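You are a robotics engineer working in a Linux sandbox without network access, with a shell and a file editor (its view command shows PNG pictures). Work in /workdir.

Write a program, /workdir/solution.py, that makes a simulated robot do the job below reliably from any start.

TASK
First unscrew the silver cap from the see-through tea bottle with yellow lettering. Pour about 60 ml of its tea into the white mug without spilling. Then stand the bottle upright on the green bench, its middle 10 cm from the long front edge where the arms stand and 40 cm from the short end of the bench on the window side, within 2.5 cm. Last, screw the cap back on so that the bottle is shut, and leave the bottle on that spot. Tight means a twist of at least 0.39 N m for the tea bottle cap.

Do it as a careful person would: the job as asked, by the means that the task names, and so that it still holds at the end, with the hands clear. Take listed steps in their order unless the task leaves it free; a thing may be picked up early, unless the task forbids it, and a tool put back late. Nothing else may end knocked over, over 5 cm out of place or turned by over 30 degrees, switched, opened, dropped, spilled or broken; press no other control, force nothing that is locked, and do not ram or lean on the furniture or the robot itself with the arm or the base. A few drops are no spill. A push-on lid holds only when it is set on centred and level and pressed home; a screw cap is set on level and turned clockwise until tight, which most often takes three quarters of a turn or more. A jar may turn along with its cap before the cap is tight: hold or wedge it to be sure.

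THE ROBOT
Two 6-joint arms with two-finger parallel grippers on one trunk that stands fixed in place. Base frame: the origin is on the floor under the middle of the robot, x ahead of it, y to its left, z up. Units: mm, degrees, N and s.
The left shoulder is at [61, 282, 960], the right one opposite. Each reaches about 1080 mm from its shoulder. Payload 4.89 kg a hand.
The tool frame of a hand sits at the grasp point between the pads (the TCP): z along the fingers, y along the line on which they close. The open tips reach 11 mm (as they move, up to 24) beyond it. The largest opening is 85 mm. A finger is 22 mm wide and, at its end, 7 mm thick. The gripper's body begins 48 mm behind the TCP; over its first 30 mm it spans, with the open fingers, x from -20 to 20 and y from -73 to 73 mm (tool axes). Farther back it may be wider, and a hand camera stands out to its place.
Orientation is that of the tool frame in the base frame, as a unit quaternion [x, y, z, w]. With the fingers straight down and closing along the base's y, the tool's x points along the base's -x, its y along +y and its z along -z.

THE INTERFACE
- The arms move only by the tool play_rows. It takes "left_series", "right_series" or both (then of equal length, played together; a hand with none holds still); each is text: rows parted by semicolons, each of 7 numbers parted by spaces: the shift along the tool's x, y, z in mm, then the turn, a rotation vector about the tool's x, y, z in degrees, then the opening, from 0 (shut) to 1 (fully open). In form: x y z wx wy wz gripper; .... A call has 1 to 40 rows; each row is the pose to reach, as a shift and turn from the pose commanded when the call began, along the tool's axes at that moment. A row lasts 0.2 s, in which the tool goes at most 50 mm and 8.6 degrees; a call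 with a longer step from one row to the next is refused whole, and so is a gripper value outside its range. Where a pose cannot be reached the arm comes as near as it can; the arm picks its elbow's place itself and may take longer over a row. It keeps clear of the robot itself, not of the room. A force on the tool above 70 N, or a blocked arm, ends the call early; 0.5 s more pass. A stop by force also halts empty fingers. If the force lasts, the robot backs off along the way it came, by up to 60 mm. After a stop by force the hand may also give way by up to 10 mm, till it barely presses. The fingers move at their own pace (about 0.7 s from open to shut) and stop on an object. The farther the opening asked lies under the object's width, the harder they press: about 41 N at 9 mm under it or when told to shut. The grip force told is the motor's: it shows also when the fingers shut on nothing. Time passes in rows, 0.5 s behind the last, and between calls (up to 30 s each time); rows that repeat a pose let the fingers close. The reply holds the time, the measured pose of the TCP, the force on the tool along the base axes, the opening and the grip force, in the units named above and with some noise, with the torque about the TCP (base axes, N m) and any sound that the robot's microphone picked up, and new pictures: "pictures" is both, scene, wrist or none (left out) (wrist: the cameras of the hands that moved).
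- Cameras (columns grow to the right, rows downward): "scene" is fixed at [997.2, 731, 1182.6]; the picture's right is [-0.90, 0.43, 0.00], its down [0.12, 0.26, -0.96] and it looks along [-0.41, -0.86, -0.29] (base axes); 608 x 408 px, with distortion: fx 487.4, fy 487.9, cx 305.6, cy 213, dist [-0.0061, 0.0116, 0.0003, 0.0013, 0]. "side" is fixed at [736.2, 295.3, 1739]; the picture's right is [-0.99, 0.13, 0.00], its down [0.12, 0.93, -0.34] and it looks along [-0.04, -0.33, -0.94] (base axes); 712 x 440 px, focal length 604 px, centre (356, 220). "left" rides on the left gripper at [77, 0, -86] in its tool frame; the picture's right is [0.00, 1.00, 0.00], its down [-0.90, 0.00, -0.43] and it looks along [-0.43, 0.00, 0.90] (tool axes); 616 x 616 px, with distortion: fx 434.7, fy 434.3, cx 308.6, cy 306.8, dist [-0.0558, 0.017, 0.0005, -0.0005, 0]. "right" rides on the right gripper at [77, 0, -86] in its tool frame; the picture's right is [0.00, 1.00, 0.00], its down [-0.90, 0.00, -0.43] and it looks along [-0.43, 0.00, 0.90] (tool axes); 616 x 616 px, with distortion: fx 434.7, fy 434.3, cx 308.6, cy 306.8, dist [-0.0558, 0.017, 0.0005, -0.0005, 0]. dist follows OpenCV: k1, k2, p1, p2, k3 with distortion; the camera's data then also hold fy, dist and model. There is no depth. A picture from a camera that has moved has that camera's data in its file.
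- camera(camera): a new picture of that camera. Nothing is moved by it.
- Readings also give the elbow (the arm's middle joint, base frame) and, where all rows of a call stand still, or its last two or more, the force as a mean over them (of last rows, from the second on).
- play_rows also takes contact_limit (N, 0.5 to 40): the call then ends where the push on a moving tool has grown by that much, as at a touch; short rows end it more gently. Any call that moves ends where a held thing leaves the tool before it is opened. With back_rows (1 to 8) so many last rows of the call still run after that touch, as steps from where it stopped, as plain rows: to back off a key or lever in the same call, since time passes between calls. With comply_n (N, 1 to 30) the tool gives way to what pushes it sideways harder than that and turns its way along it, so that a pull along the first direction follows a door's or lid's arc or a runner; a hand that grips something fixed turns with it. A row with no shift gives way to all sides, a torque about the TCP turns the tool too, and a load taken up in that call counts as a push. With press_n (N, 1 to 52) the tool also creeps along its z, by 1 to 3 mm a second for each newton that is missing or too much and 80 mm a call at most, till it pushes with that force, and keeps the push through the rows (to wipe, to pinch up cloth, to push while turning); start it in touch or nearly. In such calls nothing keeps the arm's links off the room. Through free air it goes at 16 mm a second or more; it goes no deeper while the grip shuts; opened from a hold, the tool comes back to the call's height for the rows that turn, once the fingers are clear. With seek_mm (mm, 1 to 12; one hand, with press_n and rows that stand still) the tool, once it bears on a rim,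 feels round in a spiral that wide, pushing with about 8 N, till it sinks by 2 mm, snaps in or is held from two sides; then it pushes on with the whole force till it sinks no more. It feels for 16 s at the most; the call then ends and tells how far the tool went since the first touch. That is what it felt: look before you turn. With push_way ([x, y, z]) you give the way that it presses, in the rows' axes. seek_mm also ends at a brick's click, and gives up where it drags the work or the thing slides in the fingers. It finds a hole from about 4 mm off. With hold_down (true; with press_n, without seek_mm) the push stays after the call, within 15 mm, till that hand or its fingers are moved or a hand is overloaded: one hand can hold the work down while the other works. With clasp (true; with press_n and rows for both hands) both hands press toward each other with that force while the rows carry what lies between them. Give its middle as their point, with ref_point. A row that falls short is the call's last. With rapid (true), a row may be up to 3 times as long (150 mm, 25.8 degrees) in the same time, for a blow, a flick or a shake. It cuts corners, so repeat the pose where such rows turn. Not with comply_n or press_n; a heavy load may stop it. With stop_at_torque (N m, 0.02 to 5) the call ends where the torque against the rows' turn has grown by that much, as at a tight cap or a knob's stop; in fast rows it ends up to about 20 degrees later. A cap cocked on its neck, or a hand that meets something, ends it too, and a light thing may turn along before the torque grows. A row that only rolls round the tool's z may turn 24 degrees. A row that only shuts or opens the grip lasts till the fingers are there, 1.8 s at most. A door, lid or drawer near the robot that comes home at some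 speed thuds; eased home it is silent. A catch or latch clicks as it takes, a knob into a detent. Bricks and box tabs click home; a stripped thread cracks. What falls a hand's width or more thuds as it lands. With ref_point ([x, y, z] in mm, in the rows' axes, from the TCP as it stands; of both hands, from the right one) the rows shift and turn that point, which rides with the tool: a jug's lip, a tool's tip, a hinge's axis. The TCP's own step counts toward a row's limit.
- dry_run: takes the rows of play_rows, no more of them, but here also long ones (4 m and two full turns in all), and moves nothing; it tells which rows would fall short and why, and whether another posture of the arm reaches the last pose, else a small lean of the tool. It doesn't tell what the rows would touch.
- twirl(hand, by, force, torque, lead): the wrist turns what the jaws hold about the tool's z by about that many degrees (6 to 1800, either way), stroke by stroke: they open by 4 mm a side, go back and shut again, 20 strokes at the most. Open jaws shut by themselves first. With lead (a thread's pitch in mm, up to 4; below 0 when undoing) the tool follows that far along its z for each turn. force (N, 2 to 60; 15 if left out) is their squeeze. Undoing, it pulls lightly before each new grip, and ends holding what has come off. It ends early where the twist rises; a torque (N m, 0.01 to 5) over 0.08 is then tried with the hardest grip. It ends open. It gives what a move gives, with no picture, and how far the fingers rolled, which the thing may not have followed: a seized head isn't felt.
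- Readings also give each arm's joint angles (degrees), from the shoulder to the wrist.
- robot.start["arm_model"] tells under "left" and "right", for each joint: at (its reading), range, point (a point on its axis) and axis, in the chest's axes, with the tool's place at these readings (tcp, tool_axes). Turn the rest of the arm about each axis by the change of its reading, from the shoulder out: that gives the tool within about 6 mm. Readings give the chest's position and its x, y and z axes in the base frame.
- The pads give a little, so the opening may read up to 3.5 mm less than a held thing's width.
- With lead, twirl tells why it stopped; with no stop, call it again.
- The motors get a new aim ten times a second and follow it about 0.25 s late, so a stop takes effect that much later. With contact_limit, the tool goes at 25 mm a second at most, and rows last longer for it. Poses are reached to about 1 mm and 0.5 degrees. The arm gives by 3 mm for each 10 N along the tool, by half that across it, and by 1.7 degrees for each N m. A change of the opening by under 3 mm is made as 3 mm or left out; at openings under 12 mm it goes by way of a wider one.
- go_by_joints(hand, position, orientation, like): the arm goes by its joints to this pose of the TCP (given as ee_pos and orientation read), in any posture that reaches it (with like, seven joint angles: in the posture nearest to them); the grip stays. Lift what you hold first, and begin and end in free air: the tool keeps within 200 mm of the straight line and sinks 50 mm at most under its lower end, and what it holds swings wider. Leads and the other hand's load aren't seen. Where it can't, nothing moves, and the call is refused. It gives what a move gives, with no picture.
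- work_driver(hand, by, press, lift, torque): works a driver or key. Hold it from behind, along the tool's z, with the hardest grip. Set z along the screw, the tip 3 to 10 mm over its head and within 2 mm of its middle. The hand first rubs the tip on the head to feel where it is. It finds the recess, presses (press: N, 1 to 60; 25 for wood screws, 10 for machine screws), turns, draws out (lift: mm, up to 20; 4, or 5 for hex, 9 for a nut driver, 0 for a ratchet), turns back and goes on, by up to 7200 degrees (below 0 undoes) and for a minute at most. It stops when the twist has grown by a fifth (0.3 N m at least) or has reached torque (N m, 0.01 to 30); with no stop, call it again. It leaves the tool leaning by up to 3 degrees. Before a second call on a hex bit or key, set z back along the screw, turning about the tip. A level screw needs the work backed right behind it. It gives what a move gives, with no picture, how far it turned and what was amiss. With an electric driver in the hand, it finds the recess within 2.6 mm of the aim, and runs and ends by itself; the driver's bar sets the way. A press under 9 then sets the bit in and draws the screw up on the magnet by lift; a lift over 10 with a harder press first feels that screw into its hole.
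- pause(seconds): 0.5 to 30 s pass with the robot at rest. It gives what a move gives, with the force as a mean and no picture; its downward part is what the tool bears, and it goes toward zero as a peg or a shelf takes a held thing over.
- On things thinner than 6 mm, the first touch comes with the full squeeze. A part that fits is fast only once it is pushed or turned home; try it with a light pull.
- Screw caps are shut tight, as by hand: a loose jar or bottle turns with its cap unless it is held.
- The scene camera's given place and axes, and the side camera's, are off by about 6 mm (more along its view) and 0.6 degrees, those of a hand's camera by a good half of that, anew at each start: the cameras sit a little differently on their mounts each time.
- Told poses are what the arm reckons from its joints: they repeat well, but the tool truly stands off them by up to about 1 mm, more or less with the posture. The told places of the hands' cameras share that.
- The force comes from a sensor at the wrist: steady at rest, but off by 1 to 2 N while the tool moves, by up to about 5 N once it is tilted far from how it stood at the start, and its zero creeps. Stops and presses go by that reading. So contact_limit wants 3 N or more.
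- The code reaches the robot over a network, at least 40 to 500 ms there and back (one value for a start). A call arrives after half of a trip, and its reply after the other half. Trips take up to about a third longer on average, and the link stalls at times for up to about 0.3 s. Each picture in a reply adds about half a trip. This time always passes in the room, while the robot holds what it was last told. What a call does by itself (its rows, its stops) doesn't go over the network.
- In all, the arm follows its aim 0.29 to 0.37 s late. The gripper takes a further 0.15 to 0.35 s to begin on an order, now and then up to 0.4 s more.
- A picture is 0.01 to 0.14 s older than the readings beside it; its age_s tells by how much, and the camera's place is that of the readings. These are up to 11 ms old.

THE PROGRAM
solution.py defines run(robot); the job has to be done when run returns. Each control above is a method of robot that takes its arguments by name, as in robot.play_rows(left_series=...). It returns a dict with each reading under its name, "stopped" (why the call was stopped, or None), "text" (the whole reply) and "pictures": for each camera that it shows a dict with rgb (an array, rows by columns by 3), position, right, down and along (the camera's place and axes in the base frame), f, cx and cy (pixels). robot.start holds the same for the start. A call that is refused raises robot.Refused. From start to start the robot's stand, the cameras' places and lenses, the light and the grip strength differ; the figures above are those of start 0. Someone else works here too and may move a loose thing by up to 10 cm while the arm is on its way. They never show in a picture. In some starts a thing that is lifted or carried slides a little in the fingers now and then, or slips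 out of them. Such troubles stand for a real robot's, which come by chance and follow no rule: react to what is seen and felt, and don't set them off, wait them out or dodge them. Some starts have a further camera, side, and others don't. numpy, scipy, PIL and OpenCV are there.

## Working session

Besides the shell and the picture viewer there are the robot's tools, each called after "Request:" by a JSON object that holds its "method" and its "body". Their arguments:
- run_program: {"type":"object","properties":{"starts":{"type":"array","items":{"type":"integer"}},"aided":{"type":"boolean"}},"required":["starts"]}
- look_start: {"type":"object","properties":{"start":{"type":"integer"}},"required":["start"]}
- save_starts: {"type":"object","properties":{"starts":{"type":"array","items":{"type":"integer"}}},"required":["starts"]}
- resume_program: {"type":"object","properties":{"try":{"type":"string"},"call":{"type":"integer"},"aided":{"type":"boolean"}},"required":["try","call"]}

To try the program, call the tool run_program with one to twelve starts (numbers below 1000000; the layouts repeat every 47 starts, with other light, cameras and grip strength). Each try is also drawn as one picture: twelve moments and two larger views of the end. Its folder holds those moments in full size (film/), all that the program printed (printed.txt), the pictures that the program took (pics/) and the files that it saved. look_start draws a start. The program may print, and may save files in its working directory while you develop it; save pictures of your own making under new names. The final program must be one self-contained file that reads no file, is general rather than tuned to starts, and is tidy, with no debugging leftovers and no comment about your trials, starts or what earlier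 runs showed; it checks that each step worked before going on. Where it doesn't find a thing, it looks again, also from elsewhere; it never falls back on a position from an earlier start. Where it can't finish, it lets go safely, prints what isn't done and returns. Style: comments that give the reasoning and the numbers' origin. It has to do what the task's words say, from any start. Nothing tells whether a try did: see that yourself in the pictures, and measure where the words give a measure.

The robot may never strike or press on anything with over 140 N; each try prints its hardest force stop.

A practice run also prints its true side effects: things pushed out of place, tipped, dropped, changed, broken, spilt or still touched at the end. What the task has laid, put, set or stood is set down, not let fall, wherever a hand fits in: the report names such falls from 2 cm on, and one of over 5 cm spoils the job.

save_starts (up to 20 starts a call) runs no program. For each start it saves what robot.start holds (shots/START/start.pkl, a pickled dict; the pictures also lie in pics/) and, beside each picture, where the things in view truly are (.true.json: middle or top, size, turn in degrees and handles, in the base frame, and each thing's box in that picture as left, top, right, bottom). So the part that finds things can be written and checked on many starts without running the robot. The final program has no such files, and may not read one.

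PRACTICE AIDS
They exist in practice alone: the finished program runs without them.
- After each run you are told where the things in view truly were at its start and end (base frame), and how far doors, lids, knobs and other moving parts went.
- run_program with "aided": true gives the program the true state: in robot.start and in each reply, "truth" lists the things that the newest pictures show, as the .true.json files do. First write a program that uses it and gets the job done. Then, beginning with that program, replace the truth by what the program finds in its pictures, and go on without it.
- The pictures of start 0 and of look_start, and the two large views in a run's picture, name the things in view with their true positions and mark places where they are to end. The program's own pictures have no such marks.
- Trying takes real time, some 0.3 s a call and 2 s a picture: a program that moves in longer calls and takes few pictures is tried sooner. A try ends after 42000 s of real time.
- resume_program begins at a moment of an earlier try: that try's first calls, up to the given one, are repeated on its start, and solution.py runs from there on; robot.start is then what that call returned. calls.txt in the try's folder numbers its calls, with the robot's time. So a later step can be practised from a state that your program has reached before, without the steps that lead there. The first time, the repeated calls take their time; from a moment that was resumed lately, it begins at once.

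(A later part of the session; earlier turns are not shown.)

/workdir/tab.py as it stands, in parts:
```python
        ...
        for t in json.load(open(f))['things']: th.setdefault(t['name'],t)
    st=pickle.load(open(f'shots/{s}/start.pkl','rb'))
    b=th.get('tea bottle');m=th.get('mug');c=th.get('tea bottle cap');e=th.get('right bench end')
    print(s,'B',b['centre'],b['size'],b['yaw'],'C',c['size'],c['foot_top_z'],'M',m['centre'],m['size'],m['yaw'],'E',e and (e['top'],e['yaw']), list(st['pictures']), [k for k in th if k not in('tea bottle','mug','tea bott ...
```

```bash
cd /workdir; cat > mont.py <<'EOF'
import sys,pickle,numpy as np,cv2
cam=sys.argv[1]; ss=[int(a) for a in sys.argv[3:]]
ims=[]
for s in ss:
    st=pickle.load(open(f'shots/{s}/start.pkl','rb'))
    if cam not in st['pictures']: continue
    im=st['pictures'][cam]['rgb'][:,:,::-1].copy()
    cv2.putText(im,str(s),(5,25),0,0.9,(0,0,255),2)
    ims.append(im)
H=max(i.shape[0] for i in ims);W=max(i.shape[1] for i in ims)
ims=[cv2.copyMakeBorder(i,0,H-i.shape[0],0,W-i.shape[1],0) for i in ims]
n=3
while len(ims)%n: ims.append(ims[0]*0)
cv2.imwrite(sys.argv[2],np.vstack([np.hstack(ims[i:i+n]) for i in range(0,len(ims),n)]))
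EOF
mkdir -p v; python3 mont.py scene v/m1.png 1 2 3 4 5 6 7 8 9 10 11 12; python3 - <<'EOF'
import pickle,numpy as np
for s in range(0,60,2):
    st=pickle.load(open(f'/workdir/shots/{s}/start.pkl','rb'))
    p=st['pictures']
    print(s,st['left_ee_pos'],st['right_ee_pos'],st['left_orientation'],p['scene']['position'],p['scene']['f'],p['scene']['rgb'].shape,p['left']['f'],p['left']['rgb'].shape,p['right']['f'],np.round(p['left']['position']-st['left_ee_pos'],1),st['chest position'])
EOF
```

```text
0 [560.7, 288.1, 1154.3] [622.3, -294.3, 1133.1] [0.0, 1.0, 0.0, 0.001] [ 997.2  731.  1182.6] 487.4 (408, 608, 3) 434.7 (616, 616, 3) 434.7 [-76.1  -1.   85.9] [0.0, 0.0, 960.0]
2 [524.2, 344.5, 1091.1] [538.7, -154.6, 1150.4] [0.0, 1.0, 0.0, 0.0] [1339.  -297.5 1256.1] 479.9 (408, 608, 3) 434.7 (616, 616, 3) 434.7 [-75.2   0.1  86. ] [0.0, -0.0, 960.2]
4 [512.2, 227.8, 1109.0] [534.4, -170.0, 1119.7] [0.0, 1.0, 0.0, 0.0] [1441.9  207.1 1281.9] 510.2 (408, 608, 3) 434.7 (616, 616, 3) 434.7 [-75.9  -0.9  86.1] [-0.0, 0.2, 960.0]
6 [515.1, 220.9, 1165.9] [663.2, -329.8, 1104.8] [0.0, 1.0, 0.0, 0.0] [ 907.1  712.1 1228.5] 455.2 (408, 608, 3) 434.7 (616, 616, 3) 434.7 [-77.2   1.3  86.4] [-0.1, -0.0, 960.0]
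8 [593.9, 324.7, 1129.6] [546.6, -123.1, 1117.0] [0.0, 1.0, 0.0, 0.0] [1407.2  431.1 1116. ] 505.8 (408, 608, 3) 434.7 (616, 616, 3) 434.7 [-76.7  -1.2  86.2] [0.0, 0.0, 959.8]
10 [526.1, 193.8, 1195.3] [576.0, -212.1, 1116.0] [0.0, 1.0, 0.0, 0.0] [1443.1  295.2 1282.9] 513.1 (408, 608, 3) 434.7 (616, 616, 3) 434.7 [-77.4  -1.1  86.1] [-0.1, -0.2, 960.3]
12 [542.1, 275.2, 1115.6] [525.7, -193.7, 1134.0] [0.0, 1.0, 0.0, 0.0] [ 692.9  803.4 1135.1] 480.2 (408, 608, 3) 434.7 (616, 616, 3) 434.7 [-75.6   0.6  86.1] [-0.0, 0.1, 960.0]
14 [612.3, 327.4, 1131.3] [541.0, -144.0, 1111.3] [0.0, 1.0, 0.0, 0.0] [ 979.6  802.5 1149.8] 490.7 (408, 608, 3) 434.7 (616, 616, 3) 434.7 [-75.7   0.3  86.3] [0.1, -0.0, 960.0]
16 [523.1, 203.1, 1144.1] [532.5, -175.1, 1155.4] [0.0, 1.0, 0.0, 0.001] [1008.5  700.5 1301.3] 482.5 (408, 608, 3) 434.7 (616, 616, 3) 434.7 [-78.1   0.5  86.1] [-0.1, -0.0, 960.1]
18 [522.6, 201.2, 1135.6] [499.6, -253.8, 1134.0] [0.0, 1.0, 0.0, 0.0] [1046.5 1041.4 1291.7] 558.5 (408, 608, 3) 434.7 (616, 616, 3) 434.7 [-75.    0.4  86.1] [-0.1, -0.0, 960.0]
20 [616.3, 373.5, 1135.1] [539.7, -150.9, 1145.7] [-0.002, 1.0, -0.001, 0.0] [1140.1 1086.7 1402.9] 558.5 (408, 608, 3) 434.7 (616, 616, 3) 434.7 [-77.9  -1.1  86.4] [-0.1, 0.0, 959.9]
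22 [642.9, 352.4, 1116.6] [533.8, -168.7, 1132.3] [0.001, 1.0, 0.0, 0.001] [1408.4  557.2 1125.1] 558.5 (408, 608, 3) 434.7 (616, 616, 3) 434.7 [-76.    1.3  86.1] [-0.1, -0.1, 960.1]
24 [606.2, 259.7, 1149.1] [506.7, -239.7, 1189.1] [0.0, 1.0, 0.0, -0.001] [ 972.3  777.5 1138.6] 503.8 (408, 608, 3) 434.7 (616, 616, 3) 434.7 [-75.7   1.4  86.2] [-0.1, -0.1, 960.0]
26 [592.1, 320.6, 1099.9] [582.3, -235.4, 1129.4] [-0.001, 1.0, 0.0, 0.001] [1054.2  731.2 1124.6] 473.3 (408, 608, 3) 434.7 (616, 616, 3) 434.7 [-77.5   1.2  86.1] [0.1, 0.0, 960.1]
28 [573.4, 205.2, 1109.8] [550.0, -276.9, 1180.9] [0.0, 1.0, -0.001, 0.0] [1447.6  299.9 1310.1] 515.6 (408, 608, 3) 434.7 (616, 616, 3) 434.7 [-76.9  -1.2  86.2] [-0.2, -0.0, 960.1]
30 [538.9, 154.2, 1135.3] [483.9, -282.8, 1155.3] [0.0, 1.0, 0.0, 0.0] [ 840.9  655.1 1264.7] 450.9 (408, 608, 3) 434.7 (616, 616, 3) 434.7 [-77.9   1.3  86. ] [0.0, 0.1, 960.0]
32 [669.4, 361.0, 1100.0] [577.7, -197.3, 1101.4] [0.0, 1.0, 0.0, 0.0] [1261.6 -411.7 1192.2] 457.2 (408, 608, 3) 434.7 (616, 616, 3) 434.7 [-75.7   1.1  86.2] [0.2, 0.1, 960.2]
34 [517.7, 215.7, 1172.8] [572.5, -239.0, 1124.5] [0.0, 1.0, 0.0, 0.0] [1230.7  971.  1263.5] 558.5 (408, 608, 3) 434.7 (616, 616, 3) 434.7 [-75.4  -0.3  86.3] [-0.0, -0.1, 960.2]
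36 [584.5, 305.0, 1142.8] [620.3, -263.0, 1108.7] [0.0, 1.0, 0.0, -0.001] [1370.6  -91.  1279.8] 489.7 (408, 608, 3) 434.7 (616, 616, 3) 434.7 [-77.4   0.8  86.3] [0.0, -0.0, 960.0]
38 [615.1, 263.7, 1141.4] [550.4, -230.8, 1186.1] [0.0, 1.0, 0.0, 0.0] [ 122.2 -506.4 1137.8] 558.5 (408, 608, 3) 434.7 (616, 616, 3) 434.7 [-78.2  -0.9  86. ] [0.1, 0.0, 960.0]
40 [487.5, 276.5, 1165.7] [614.5, -305.2, 1126.5] [0.0, 1.0, 0.0, 0.0] [1067.7  751.4 1212.6] 512.6 (408, 608, 3) 434.7 (616, 616, 3) 434.7 [-75.7   0.9  86.1] [-0.1, -0.1, 959.9]
42 [489.7, 272.3, 1097.7] [618.4, -261.0, 1113.6] [0.001, 1.0, 0.0, 0.001] [ 953.2  747.9 1266.8] 484.8 (408, 608, 3) 434.7 (616, 616, 3) 434.7 [-76.7  -1.1  86. ] [0.2, -0.1, 960.2]
44 [579.9, 209.0, 1150.0] [455.9, -131.2, 1191.4] [0.0, 1.0, 0.0, 0.0] [ 978.5  728.7 1303.2] 477.7 (408, 608, 3) 434.7 (616, 616, 3) 434.7 [-76.1   0.8  86.2] [0.1, -0.1, 959.9]
46 [534.3, 169.3, 1116.8] [524.7, -198.5, 1136.3] [0.0, 1.0, 0.0, 0.0] [ 959.3  647.6 1265. ] 469.4 (408, 608, 3) 434.7 (616, 616, 3) 434.7 [-75.8   1.   86.3] [0.1, 0.1, 959.9]
48 [624.9, 299.7, 1107.6] [520.7, -207.5, 1143.6] [0.0, 1.0, 0.0, 0.0] [1068.1  697.5 1211.8] 544.7 (408, 608, 3) 434.7 (616, 616, 3) 434.7 [-75.7  -0.7  86. ] [0.0, 0.0, 960.0]
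50 [526.3, 191.0, 1146.2] [619.8, -260.4, 1111.3] [0.001, 1.0, -0.001, 0.0] [ 922.2  667.2 1248.4] 450.8 (408, 608, 3) 434.7 (616, 616, 3) 434.7 [-75.9  -0.5  85.6] [-0.1, 0.2, 959.9]
52 [605.8, 273.3, 1124.1] [525.1, -195.2, 1127.2] [0.0, 1.0, 0.0, 0.0] [ 943.9 1106.5 1291.5] 558.5 (408, 608, 3) 434.7 (616, 616, 3) 434.7 [-76.    0.8  86.3] [-0.1, 0.0, 960.0]
54 [527.2, 192.9, 1191.7] [666.1, -348.7, 1099.3] [0.0, 1.0, 0.0, 0.0] [ 948.   633.5 1245.2] 470.4 (408, 608, 3) 434.7 (616, 616, 3) 434.7 [-78.6  -0.1  86. ] [0.0, 0.0, 960.1]
56 [511.4, 228.8, 1147.8] [542.5, -260.7, 1183.5] [0.0, 1.0, 0.0, 0.0] [ 905.9  675.7 1253.7] 453.4 (408, 608, 3) 434.7 (616, 616, 3) 434.7 [-76.8   1.1  86. ] [0.1, 0.1, 959.8]
58 [541.8, 143.2, 1135.6] [521.9, -204.1, 1102.0] [0.0, 1.0, 0.0, 0.0] [1080.9  600.1 1237. ] 484.5 (408, 608, 3) 434.7 (616, 616, 3) 434.7 [-75.8   1.4  85.4] [-0.0, -0.0, 959.8]
```

View /workdir/v/m1.png

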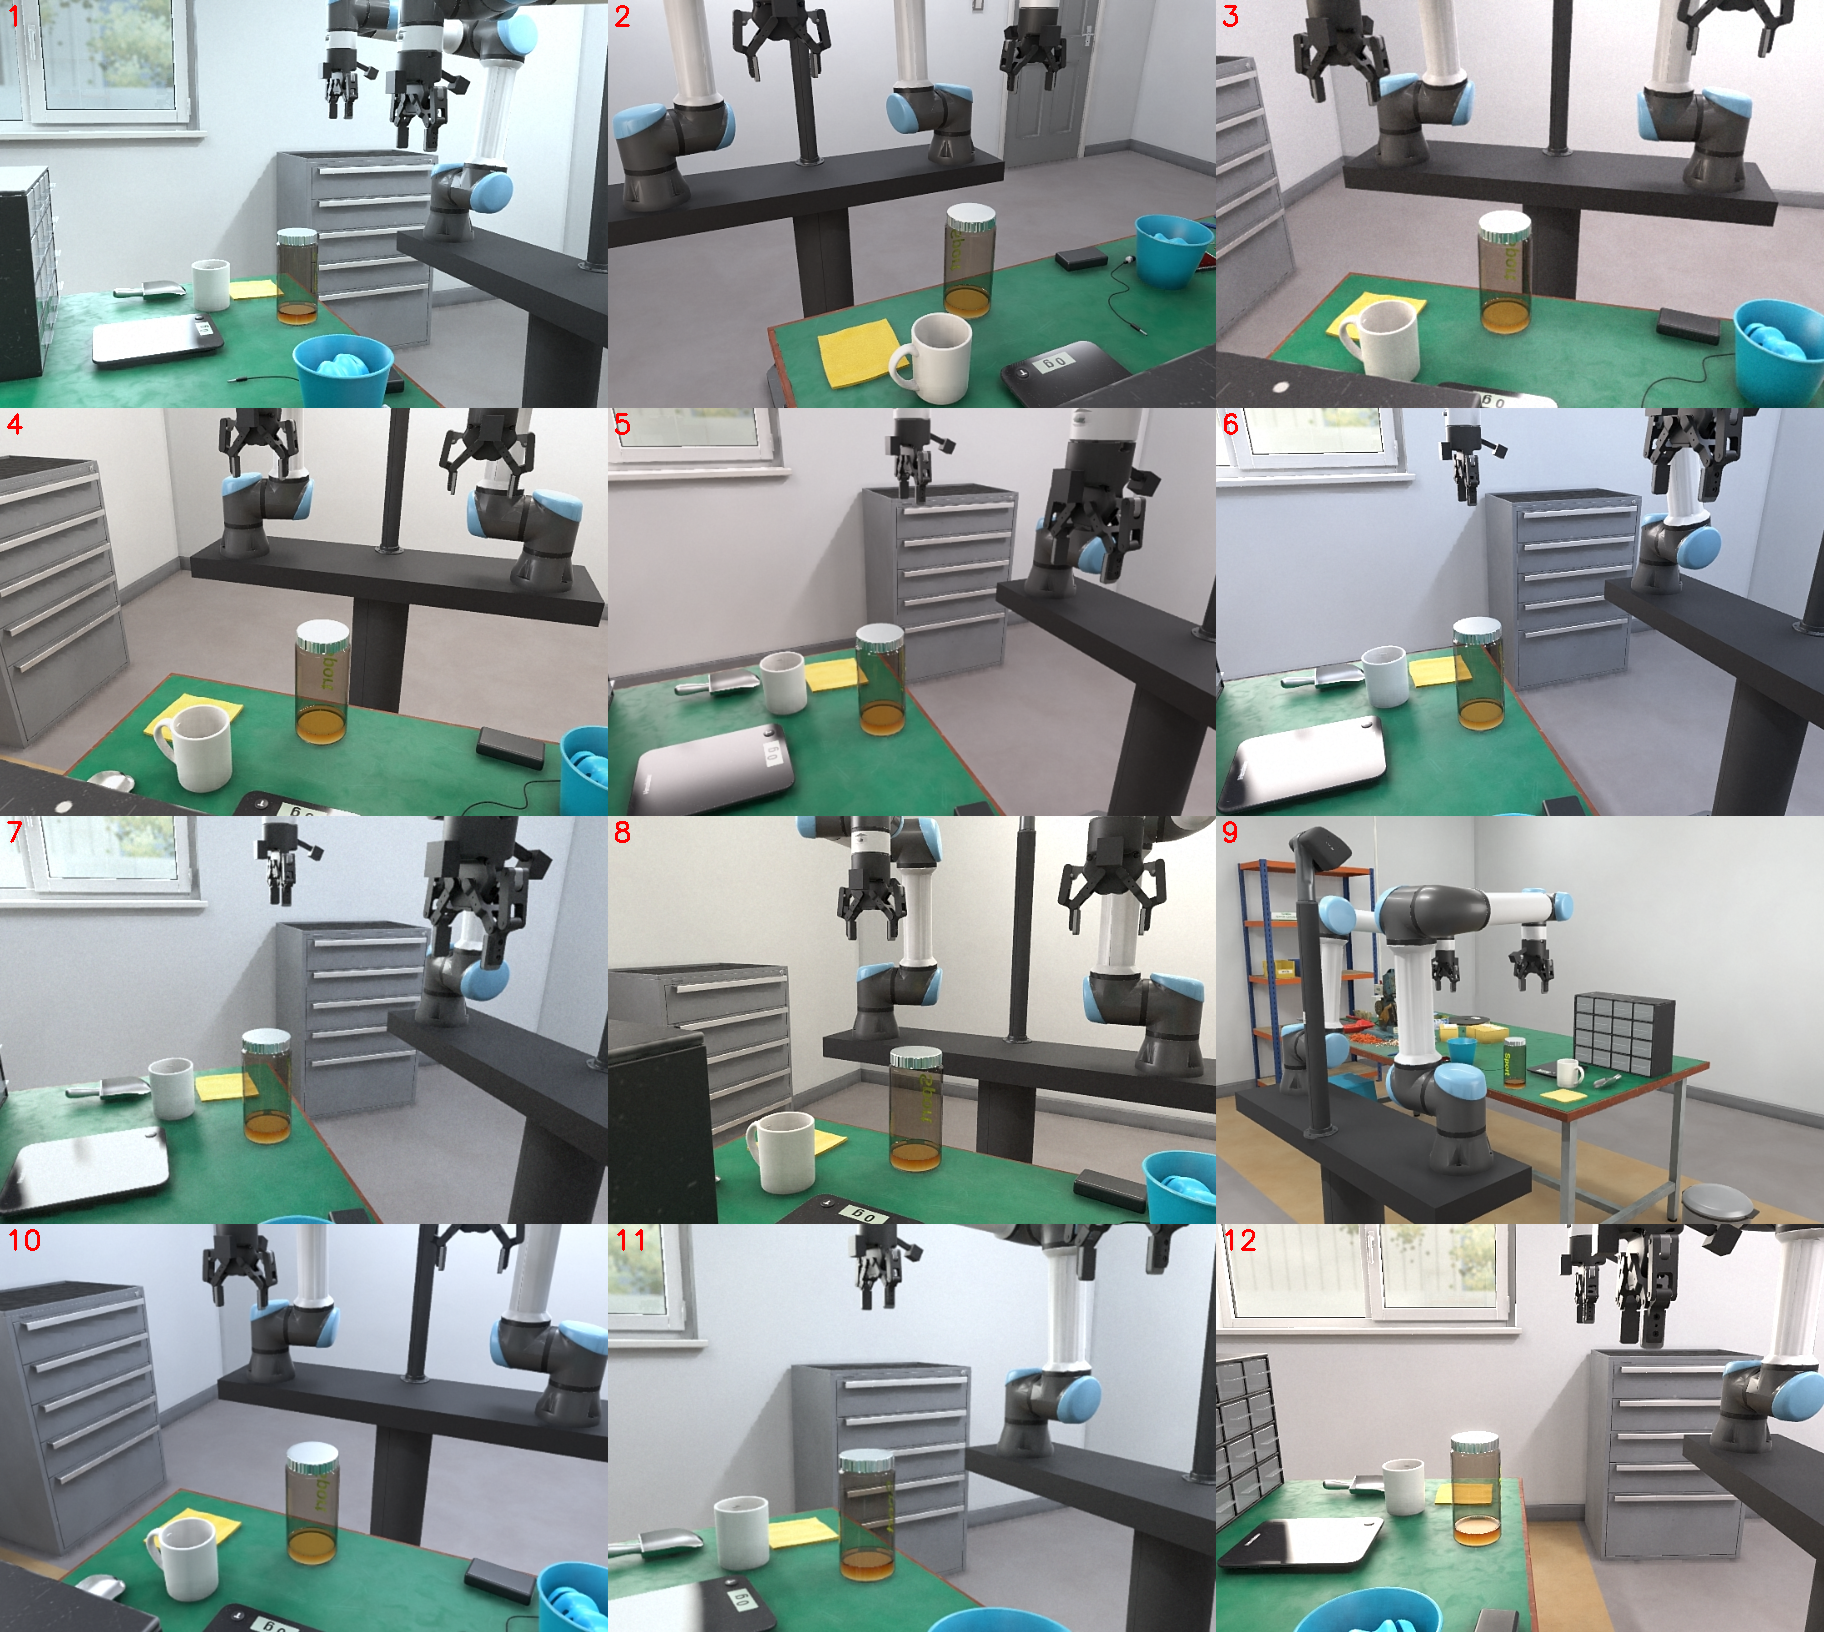

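```bash
cd /workdir; python3 mont.py left v/m2.png 1 2 3 4 5 7; python3 mont.py right v/m3.png 1 2 3 4 5 7;  python3 mont.py side v/m4.png 1 2 3 4 5 7 8 10 11
```

```text
(no output)
```

View /workdir/v/m3.png

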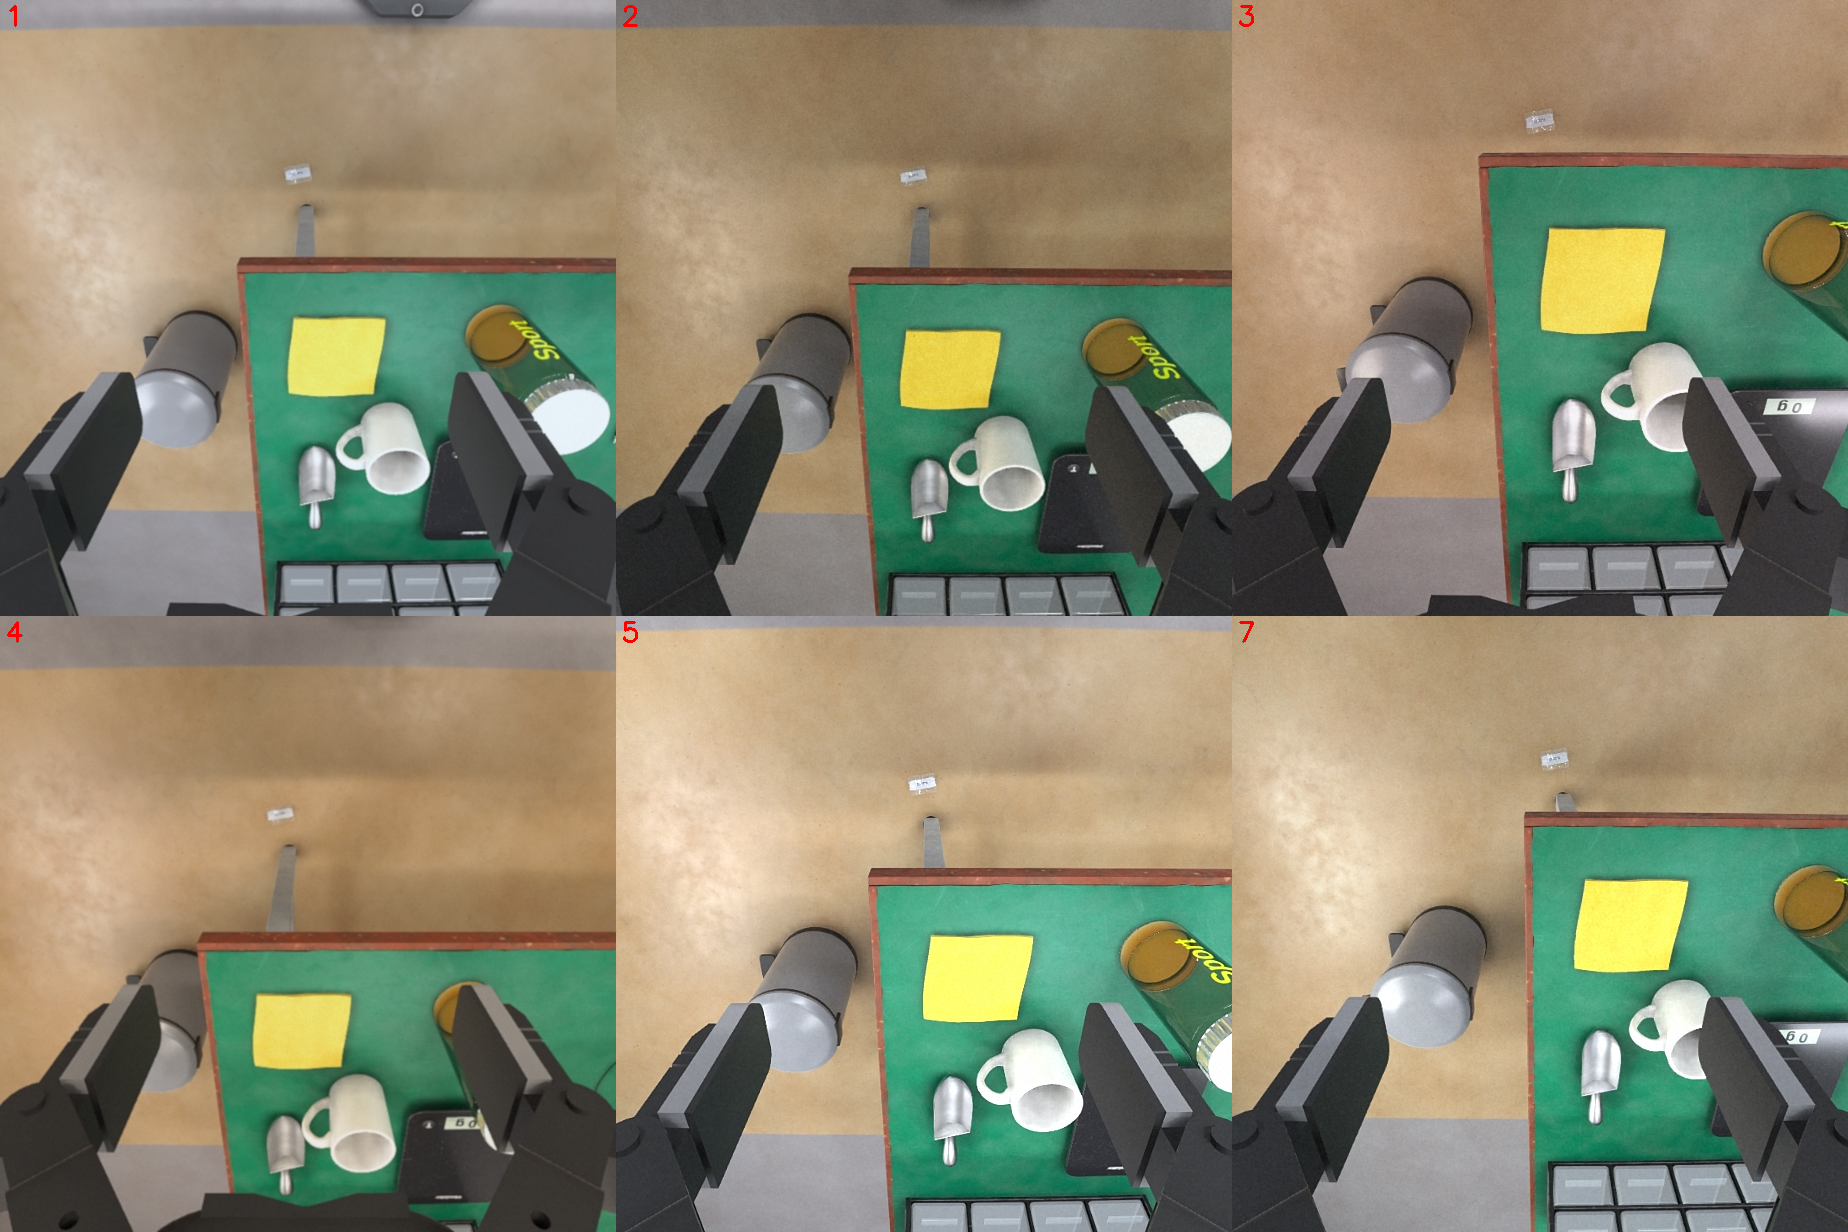

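View /workdir/v/m4.png

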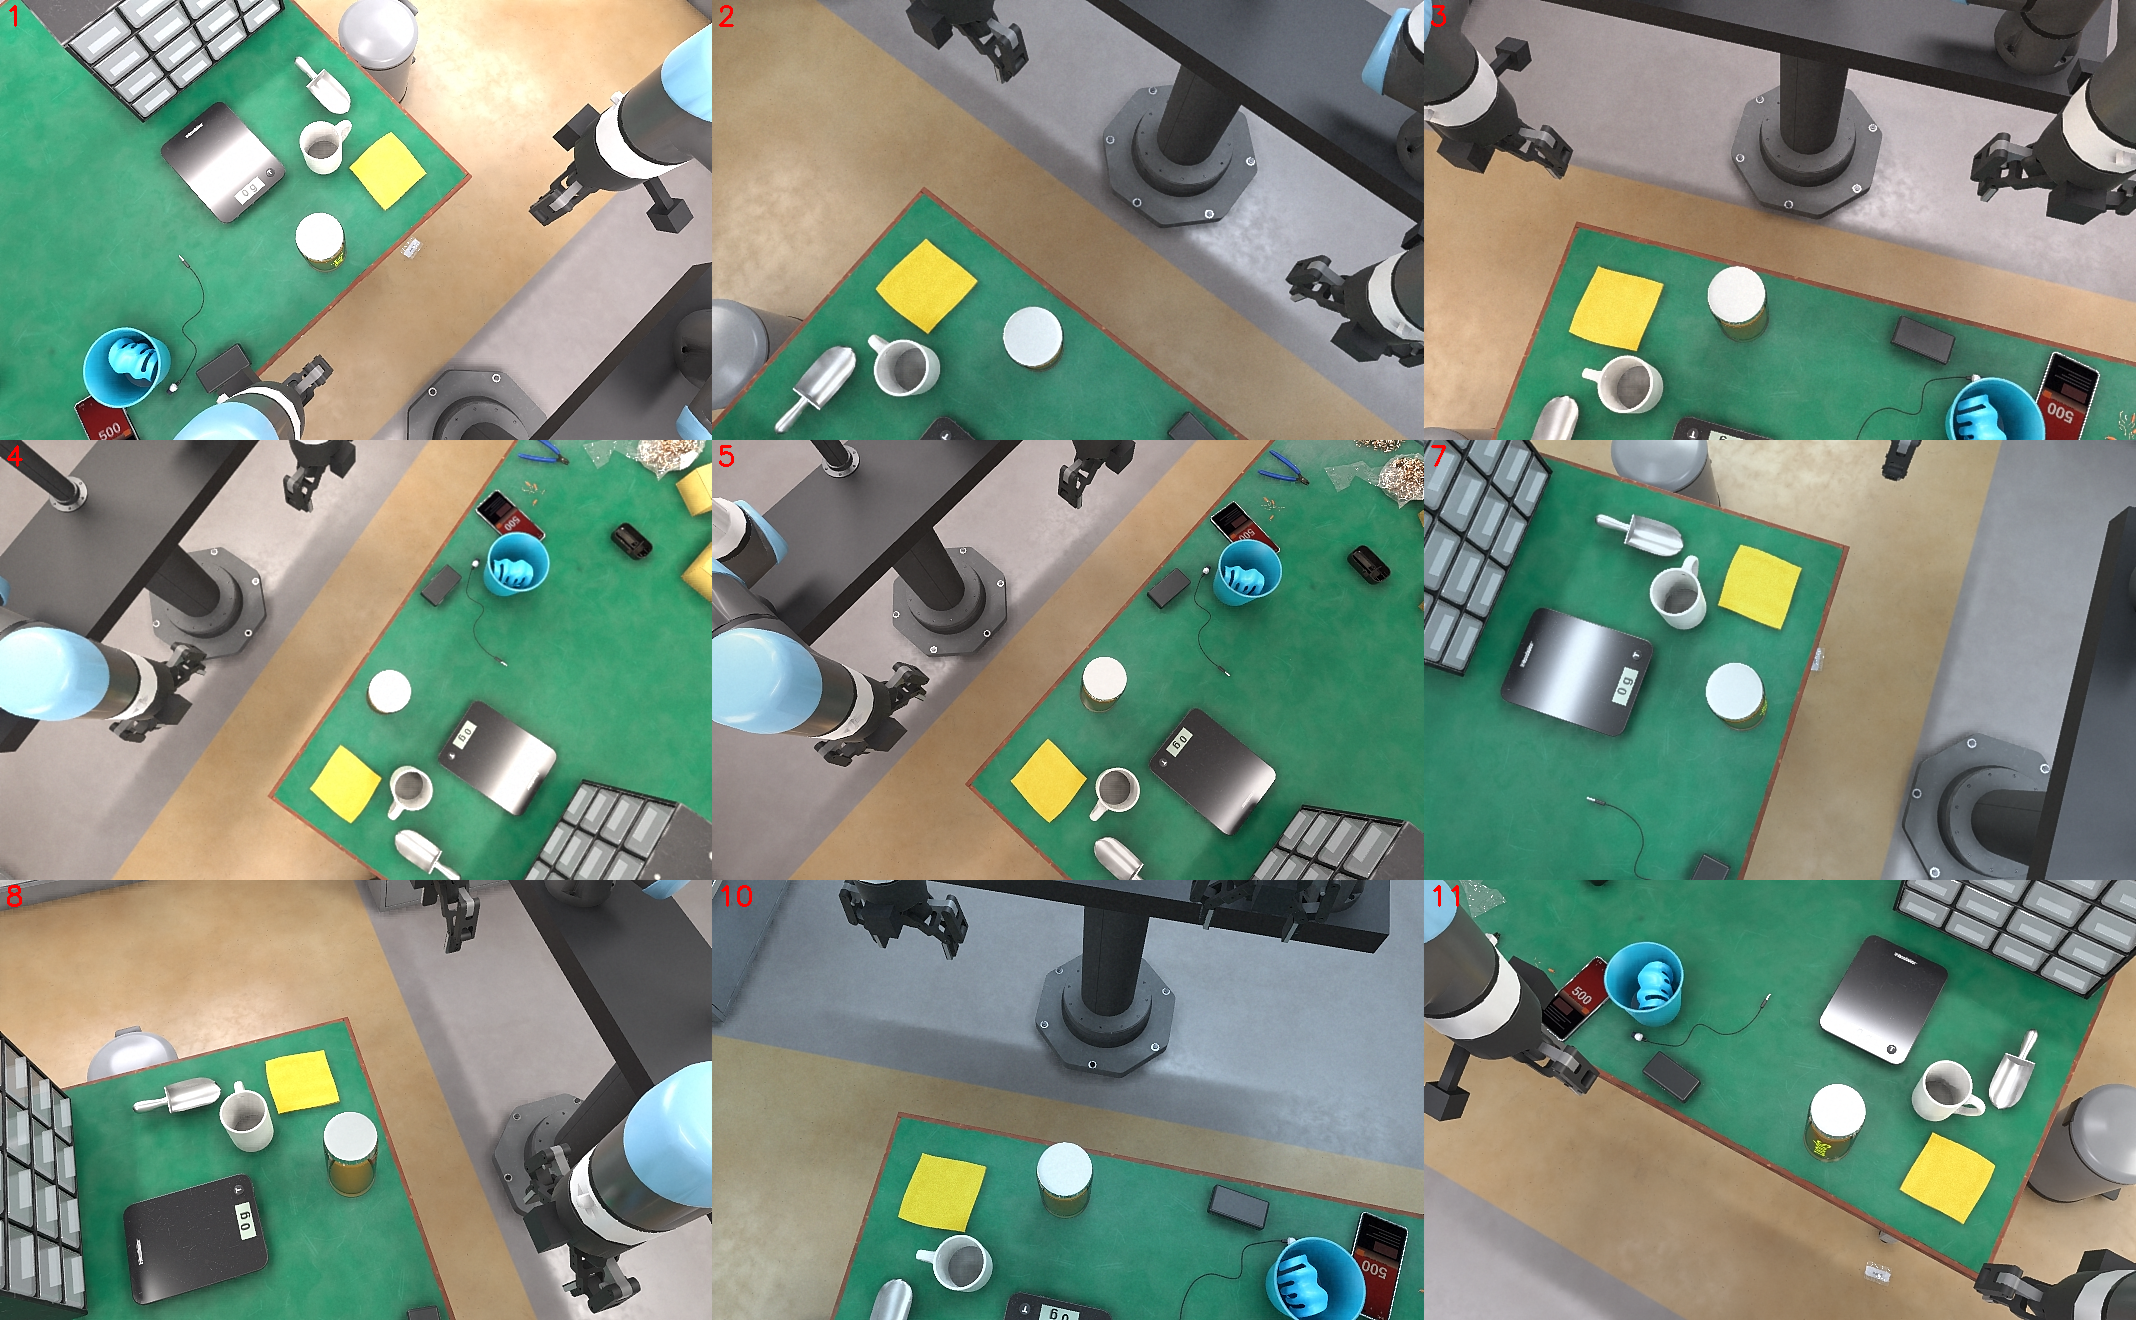

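```bash
cd /workdir; cat > zoom.py <<'EOF'
import sys,pickle,numpy as np,cv2,json
ims=[]
def proj(p,P):
    d=np.asarray(P,float)-p['position']
    x=d@p['right']/(d@p['along']);y=d@p['down']/(d@p['along'])
    return np.stack([p['cx']+p['f']*x,p['cy']+p['f']*y],-1)
for s in [int(a) for a in sys.argv[1:]]:
    st=pickle.load(open(f'shots/{s}/start.pkl','rb'))
    t=[t for t in json.load(open(f'shots/{s}/pics/000_scene.true.json'))['things'] if t['name']=='tea bottle'][0]
    p=st['pictures']['scene']; u,v=proj(p,t['centre'])
    z=(np.array(t['centre'])-p['position'])@p['along']
    k=4*z/p['f']
    M=np.array([[k,0,220-k*u],[0,k,450-k*v]])
    im=cv2.warpAffine(p['rgb'][:,:,::-1].copy(),M,(440,900),flags=cv2.INTER_CUBIC)
    for x in (-42,42,-39,39): cv2.line(im,(220+4*x,420),(220+4*x,480),(0,0,255),1)
    cv2.putText(im,str(s),(5,25),0,0.9,(0,0,255),2)
    ims.append(im)
cv2.imwrite('v/z.png',np.hstack(ims))
EOF
python3 zoom.py 8 12 22 48
```

```text
(no output)
```

View /workdir/v/z.png

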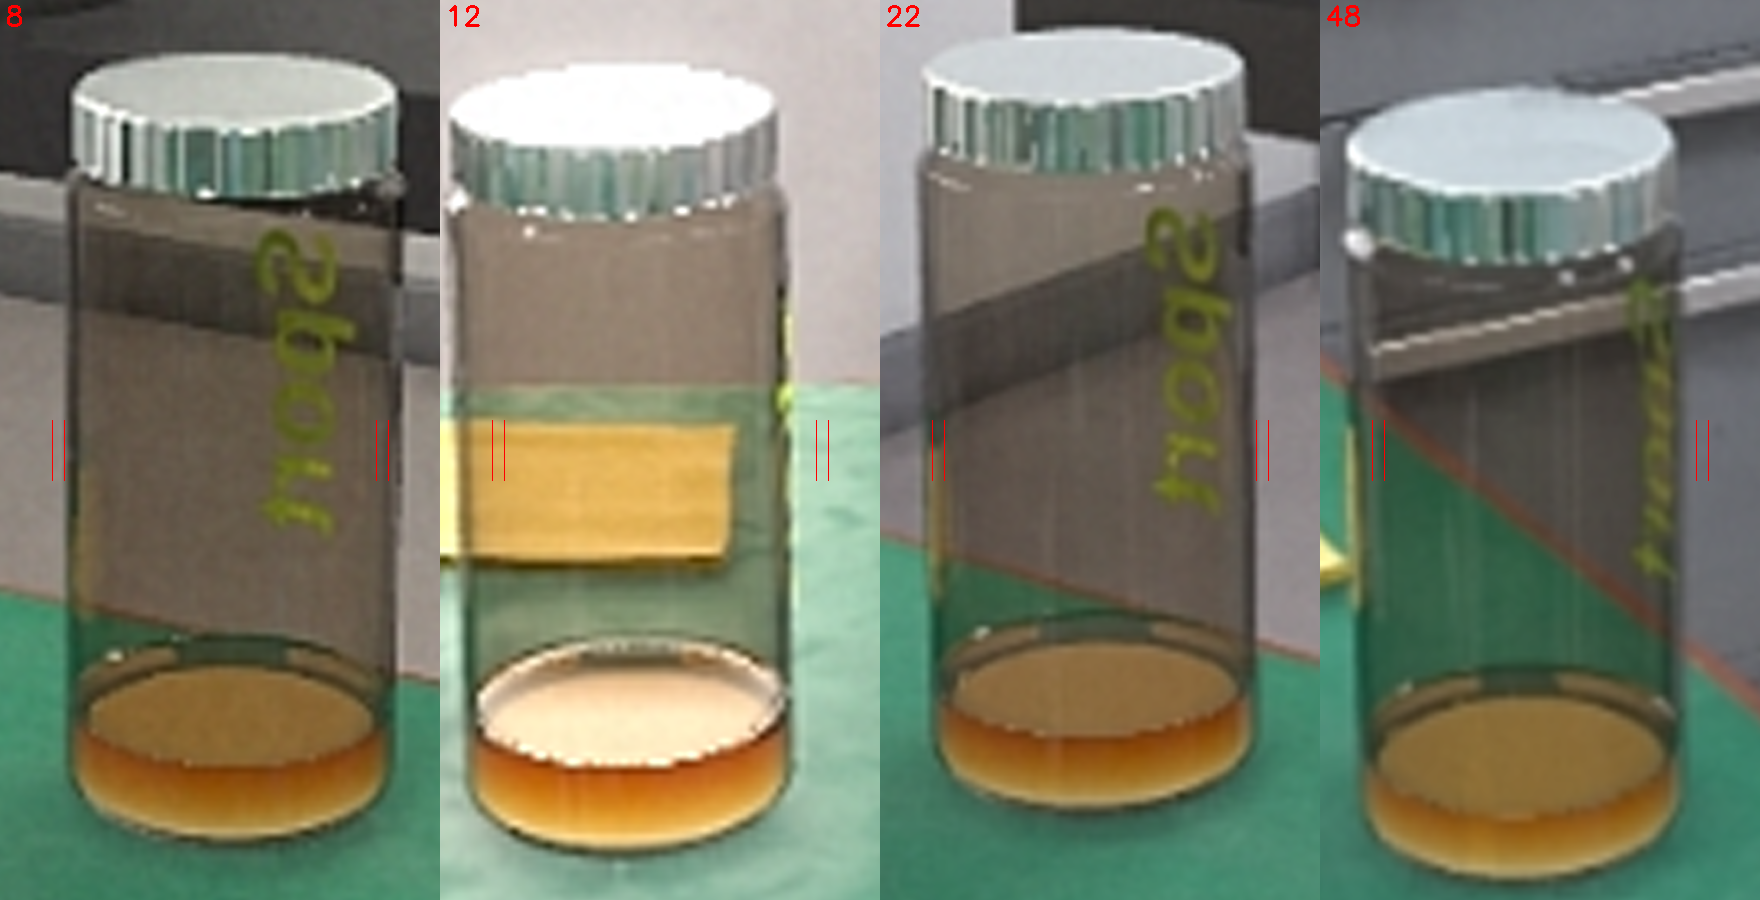

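```bash
cd /workdir; cat > kin.py <<'EOF'
import numpy as np,pickle
from scipy.spatial.transform import Rotation as Ro
from scipy.optimize import least_squares
st=pickle.load(open('/workdir/shots/0/start.pkl','rb'))
def fk(h,q,model=None):
    m=(model or st['arm_model'])[h]
    R=np.eye(3);t=np.array([0,0,960.]);pts=[]
    for a,p,q0,qi in zip(m['axis'],m['point'],m['at'],q):
        a=np.array(a);p=np.array(p);pts.append(R@p+t)
        if not a.any(): continue
        r=Ro.from_rotvec(a/np.linalg.norm(a)*np.radians(qi-q0)).as_matrix()
        t=t+R@(p-r@p);R=R@r
    return R@np.array(m['tcp'])+t,R@np.array(m['tool_axes']).T,pts
def ik(h,P,R,q0):
    def f(q):
        p,r,_=fk(h,np.insert(q,2,0));return np.r_[p-P,300*Ro.from_matrix(r@R.T).as_rotvec()]
    s=least_squares(f,np.delete(q0,2));return np.insert(s.x,2,0),s.cost
def side(yaw,roll=0,pitch=0):
    z=np.array([np.cos(np.radians(yaw)),np.sin(np.radians(yaw)),0]);x=np.array([0,0,1.]);y=np.cross(z,x)
    return np.c_[x,y,z]@Ro.from_euler('yz',[-pitch,0],degrees=True).as_matrix()@Ro.from_euler('z',roll,degrees=True).as_matrix()
def down(yaw):
    return Ro.from_euler('z',yaw,degrees=True).as_matrix()@np.diag([-1.,1,-1])
if __name__=='__main__':
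    np.set_printoptions(precision=0,suppress=True,linewidth=200)
    for yaw in (0,-30,-60):
      for P,roll in (([740,30,850],0),([600,100,900],0),([890,-20,905],90),([1000,-130,905],90)):
        for q0 in ([20,30,0,100,200,90,0],[20,30,0,100,20,-90,170],[20,30,0,100,20,-90,-170]):
            q,c=ik('left',np.array(P),side(yaw,roll),q0);print(yaw,P,roll,q,round(c),np.array(fk('left',q)[2])[3:6].ravel())
    for yaw in (0,-90,90):
        q,c=ik('right',np.array([740,30,933]),down(yaw),st['arm_model']['right']['at']);print(q,c,np.array(fk('right',q)[2])[3:6].ravel())
EOF
python3 kin.py
```

```text
0 [740, 30, 850] 0 [  28.   70.    0.   84.  244.  118. -180.] 0 [ 408.  223. 1103.  559.  142.  750.  498.   30.  750.]
0 [740, 30, 850] 0 [  28.   48.    0.   91.   49. -118.   -0.] 0 [ 333.  264. 1246.  559.  142.  950.  498.   30.  950.]
0 [740, 30, 850] 0 [  28.   48.    0.   91.   49. -118.   -0.] 0 [ 333.  264. 1246.  559.  142.  950.  498.   30.  950.]
0 [600, 100, 900] 0 [  29.   58.    0.  114.  262.  119. -180.] 0 [ 370.  239. 1188.  420.  211.  800.  358.  100.  800.]
0 [600, 100, 900] 0 [  29.   29.    0.  119.   58. -119.   -0.] 0 [ 237.  313. 1331.  420.  211. 1000.  358.  100. 1000.]
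0 [600, 100, 900] 0 [  29.   29.    0.  119.   58. -119.   -0.] 0 [ 237.  313. 1331.  420.  211. 1000.  358.  100. 1000.]
0 [890, -20, 905] 90 [ 26.  78.   0.  51. 219. 116.  90.] 0 [ 429.  230. 1049.  704.   94.  805.  648.  -20.  805.]
0 [890, -20, 905] 90 [  26.   60.    0.   55.   25. -116.  270.] 0 [ 387.  251. 1173.  704.   94. 1005.  648.  -20. 1005.]
0 [890, -20, 905] 90 [  26.   60.    0.   55.   25. -116.  -90.] 0 [ 387.  251. 1173.  704.   94. 1005.  648.  -20. 1005.]
0 [1000, -130, 905] 90 [ 28.  99.   0.  -0. 184. 114.  92.] 1928 [427. 217. 893. 770.  36. 832. 710. -77. 832.]
0 [1000, -130, 905] 90 [  28.   88.    0.   -0.    1. -114.  268.] 1403 [431. 214. 976. 777.  29. 990. 717. -83. 990.]
0 [1000, -130, 905] 90 [  28.   88.    0.   -0.    1. -114.  -92.] 1403 [431. 214. 976. 777.  29. 990. 717. -83. 990.]
-30 [740, 30, 850] 0 [ 15.  68.   0.  93. 250.  75. 180.] 0 [ 438.  308. 1120.  564.  273.  750.  530.  151.  750.]
-30 [740, 30, 850] 0 [ 15.  44.   0. 100.  54. -75.  -0.] 0 [ 342.  335. 1267.  564.  273.  950.  530.  151.  950.]
-30 [740, 30, 850] 0 [ 15.  44.   0. 100.  54. -75.  -0.] 0 [ 342.  335. 1267.  564.  273.  950.  530.  151.  950.]
-30 [600, 100, 900] 0 [ 11.  57.   0. 122. 269.  71. 180.] 0 [ 408.  347. 1192.  414.  346.  800.  390.  221.  800.]
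-30 [600, 100, 900] 0 [ 11.  25.   0. 127.  62. -71.  -0.] 0 [ 233.  380. 1346.  414.  346. 1000.  390.  221. 1000.]
-30 [600, 100, 900] 0 [ 11.  25.   0. 127.  62. -71.  -0.] 0 [ 233.  380. 1346.  414.  346. 1000.  390.  221. 1000.]
-30 [890, -20, 905] 90 [ 16.  73.   0.  62. 225.  76.  90.] 0 [ 449.  300. 1082.  716.  223.  805.  680.  101.  805.]
-30 [890, -20, 905] 90 [ 16.  55.   0.  66.  31. -76. 270.] 0 [ 392.  317. 1205.  716.  223. 1005.  680.  101. 1005.]
-30 [890, -20, 905] 90 [ 16.  55.   0.  66.  31. -76. -90.] 0 [ 392.  317. 1205.  716.  223. 1005.  680.  101. 1005.]
-30 [1000, -130, 905] 90 [ 21. 100.   0.  -0. 188.  81.  90.] 457 [448. 263. 887. 809. 125. 820. 763.   6. 819.]
-30 [1000, -130, 905] 90 [ 21.  87.   0.  -0.  -1. -81. 270.] 183 [453. 260. 980. 819. 119. 999. 773.   1. 999.]
-30 [1000, -130, 905] 90 [ 21.  87.   0.  -0.  -1. -81. -90.] 183 [453. 260. 980. 819. 119. 999. 773.   1. 999.]
-60 [740, 30, 850] 0 [  5.  70.   0.  84. 244.  35. 180.] 0 [ 458.  380. 1103.  629.  366.  750.  619.  240.  750.]
-60 [740, 30, 850] 0 [  5.  48.   0.  91.  49. -35.  -0.] 0 [ 373.  387. 1246.  629.  366.  950.  619.  240.  950.]
-60 [740, 30, 850] 0 [  5.  48.   0.  91.  49. -35.  -0.] 0 [ 373.  387. 1246.  629.  366.  950.  619.  240.  950.]
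-60 [600, 100, 900] 0 [ -3.  57.   0. 115. 262.  27. 180.] 0 [ 418.  433. 1188.  472.  436.  800.  479.  310.  800.]
-60 [600, 100, 900] 0 [ -3.  29.   0. 119.  58. -27.  -0.] 0 [ 265.  425. 1333.  472.  436. 1000.  479.  310. 1000.]
-60 [600, 100, 900] 0 [ -3.  29.   0. 119.  58. -27.  -0.] 0 [ 265.  425. 1333.  472.  436. 1000.  479.  310. 1000.]
-60 [890, -20, 905] 90 [  8.  79.   0.  47. 216.  38.  90.] 0 [ 473.  357. 1038.  786.  315.  805.  769.  190.  805.]
-60 [890, -20, 905] 90 [  8.  62.   0.  52.  24. -38. 270.] 0 [ 430.  363. 1162.  786.  315. 1005.  769.  190. 1005.]
-60 [890, -20, 905] 90 [  8.  62.   0.  52.  24. -38. -90.] 0 [ 430.  363. 1162.  786.  315. 1005.  769.  190. 1005.]
-60 [1000, -130, 905] 90 [ 14.  99.   0.  -0. 182.  48.  85.] 1746 [465. 311. 894. 841. 217. 834. 810.  93. 834.]
-60 [1000, -130, 905] 90 [ 14.  88.   0.  -0.   3. -48. 273.] 1268 [470. 310. 975. 850. 214. 988. 819.  91. 988.]
-60 [1000, -130, 905] 90 [ 14.  88.   0.  -0.   3. -48. -87.] 1268 [470. 310. 975. 850. 214. 988. 819.  91. 988.]
[ 24.  48.   0.  51. 100.  90.  24.] 4.878205606859144e-26 [ 348. -284. 1242.  700. -127. 1175.  649.  -11. 1175.]
[ 24.  48.   0.  51. 100.  90. 114.] 5.877011836817512e-26 [ 348. -284. 1242.  700. -127. 1175.  649.  -11. 1175.]
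[ 24.  48.   0.  51. 100.  90. -66.] 7.269162425113311e-26 [ 348. -284. 1242.  700. -127. 1175.  649.  -11. 1175.]
```

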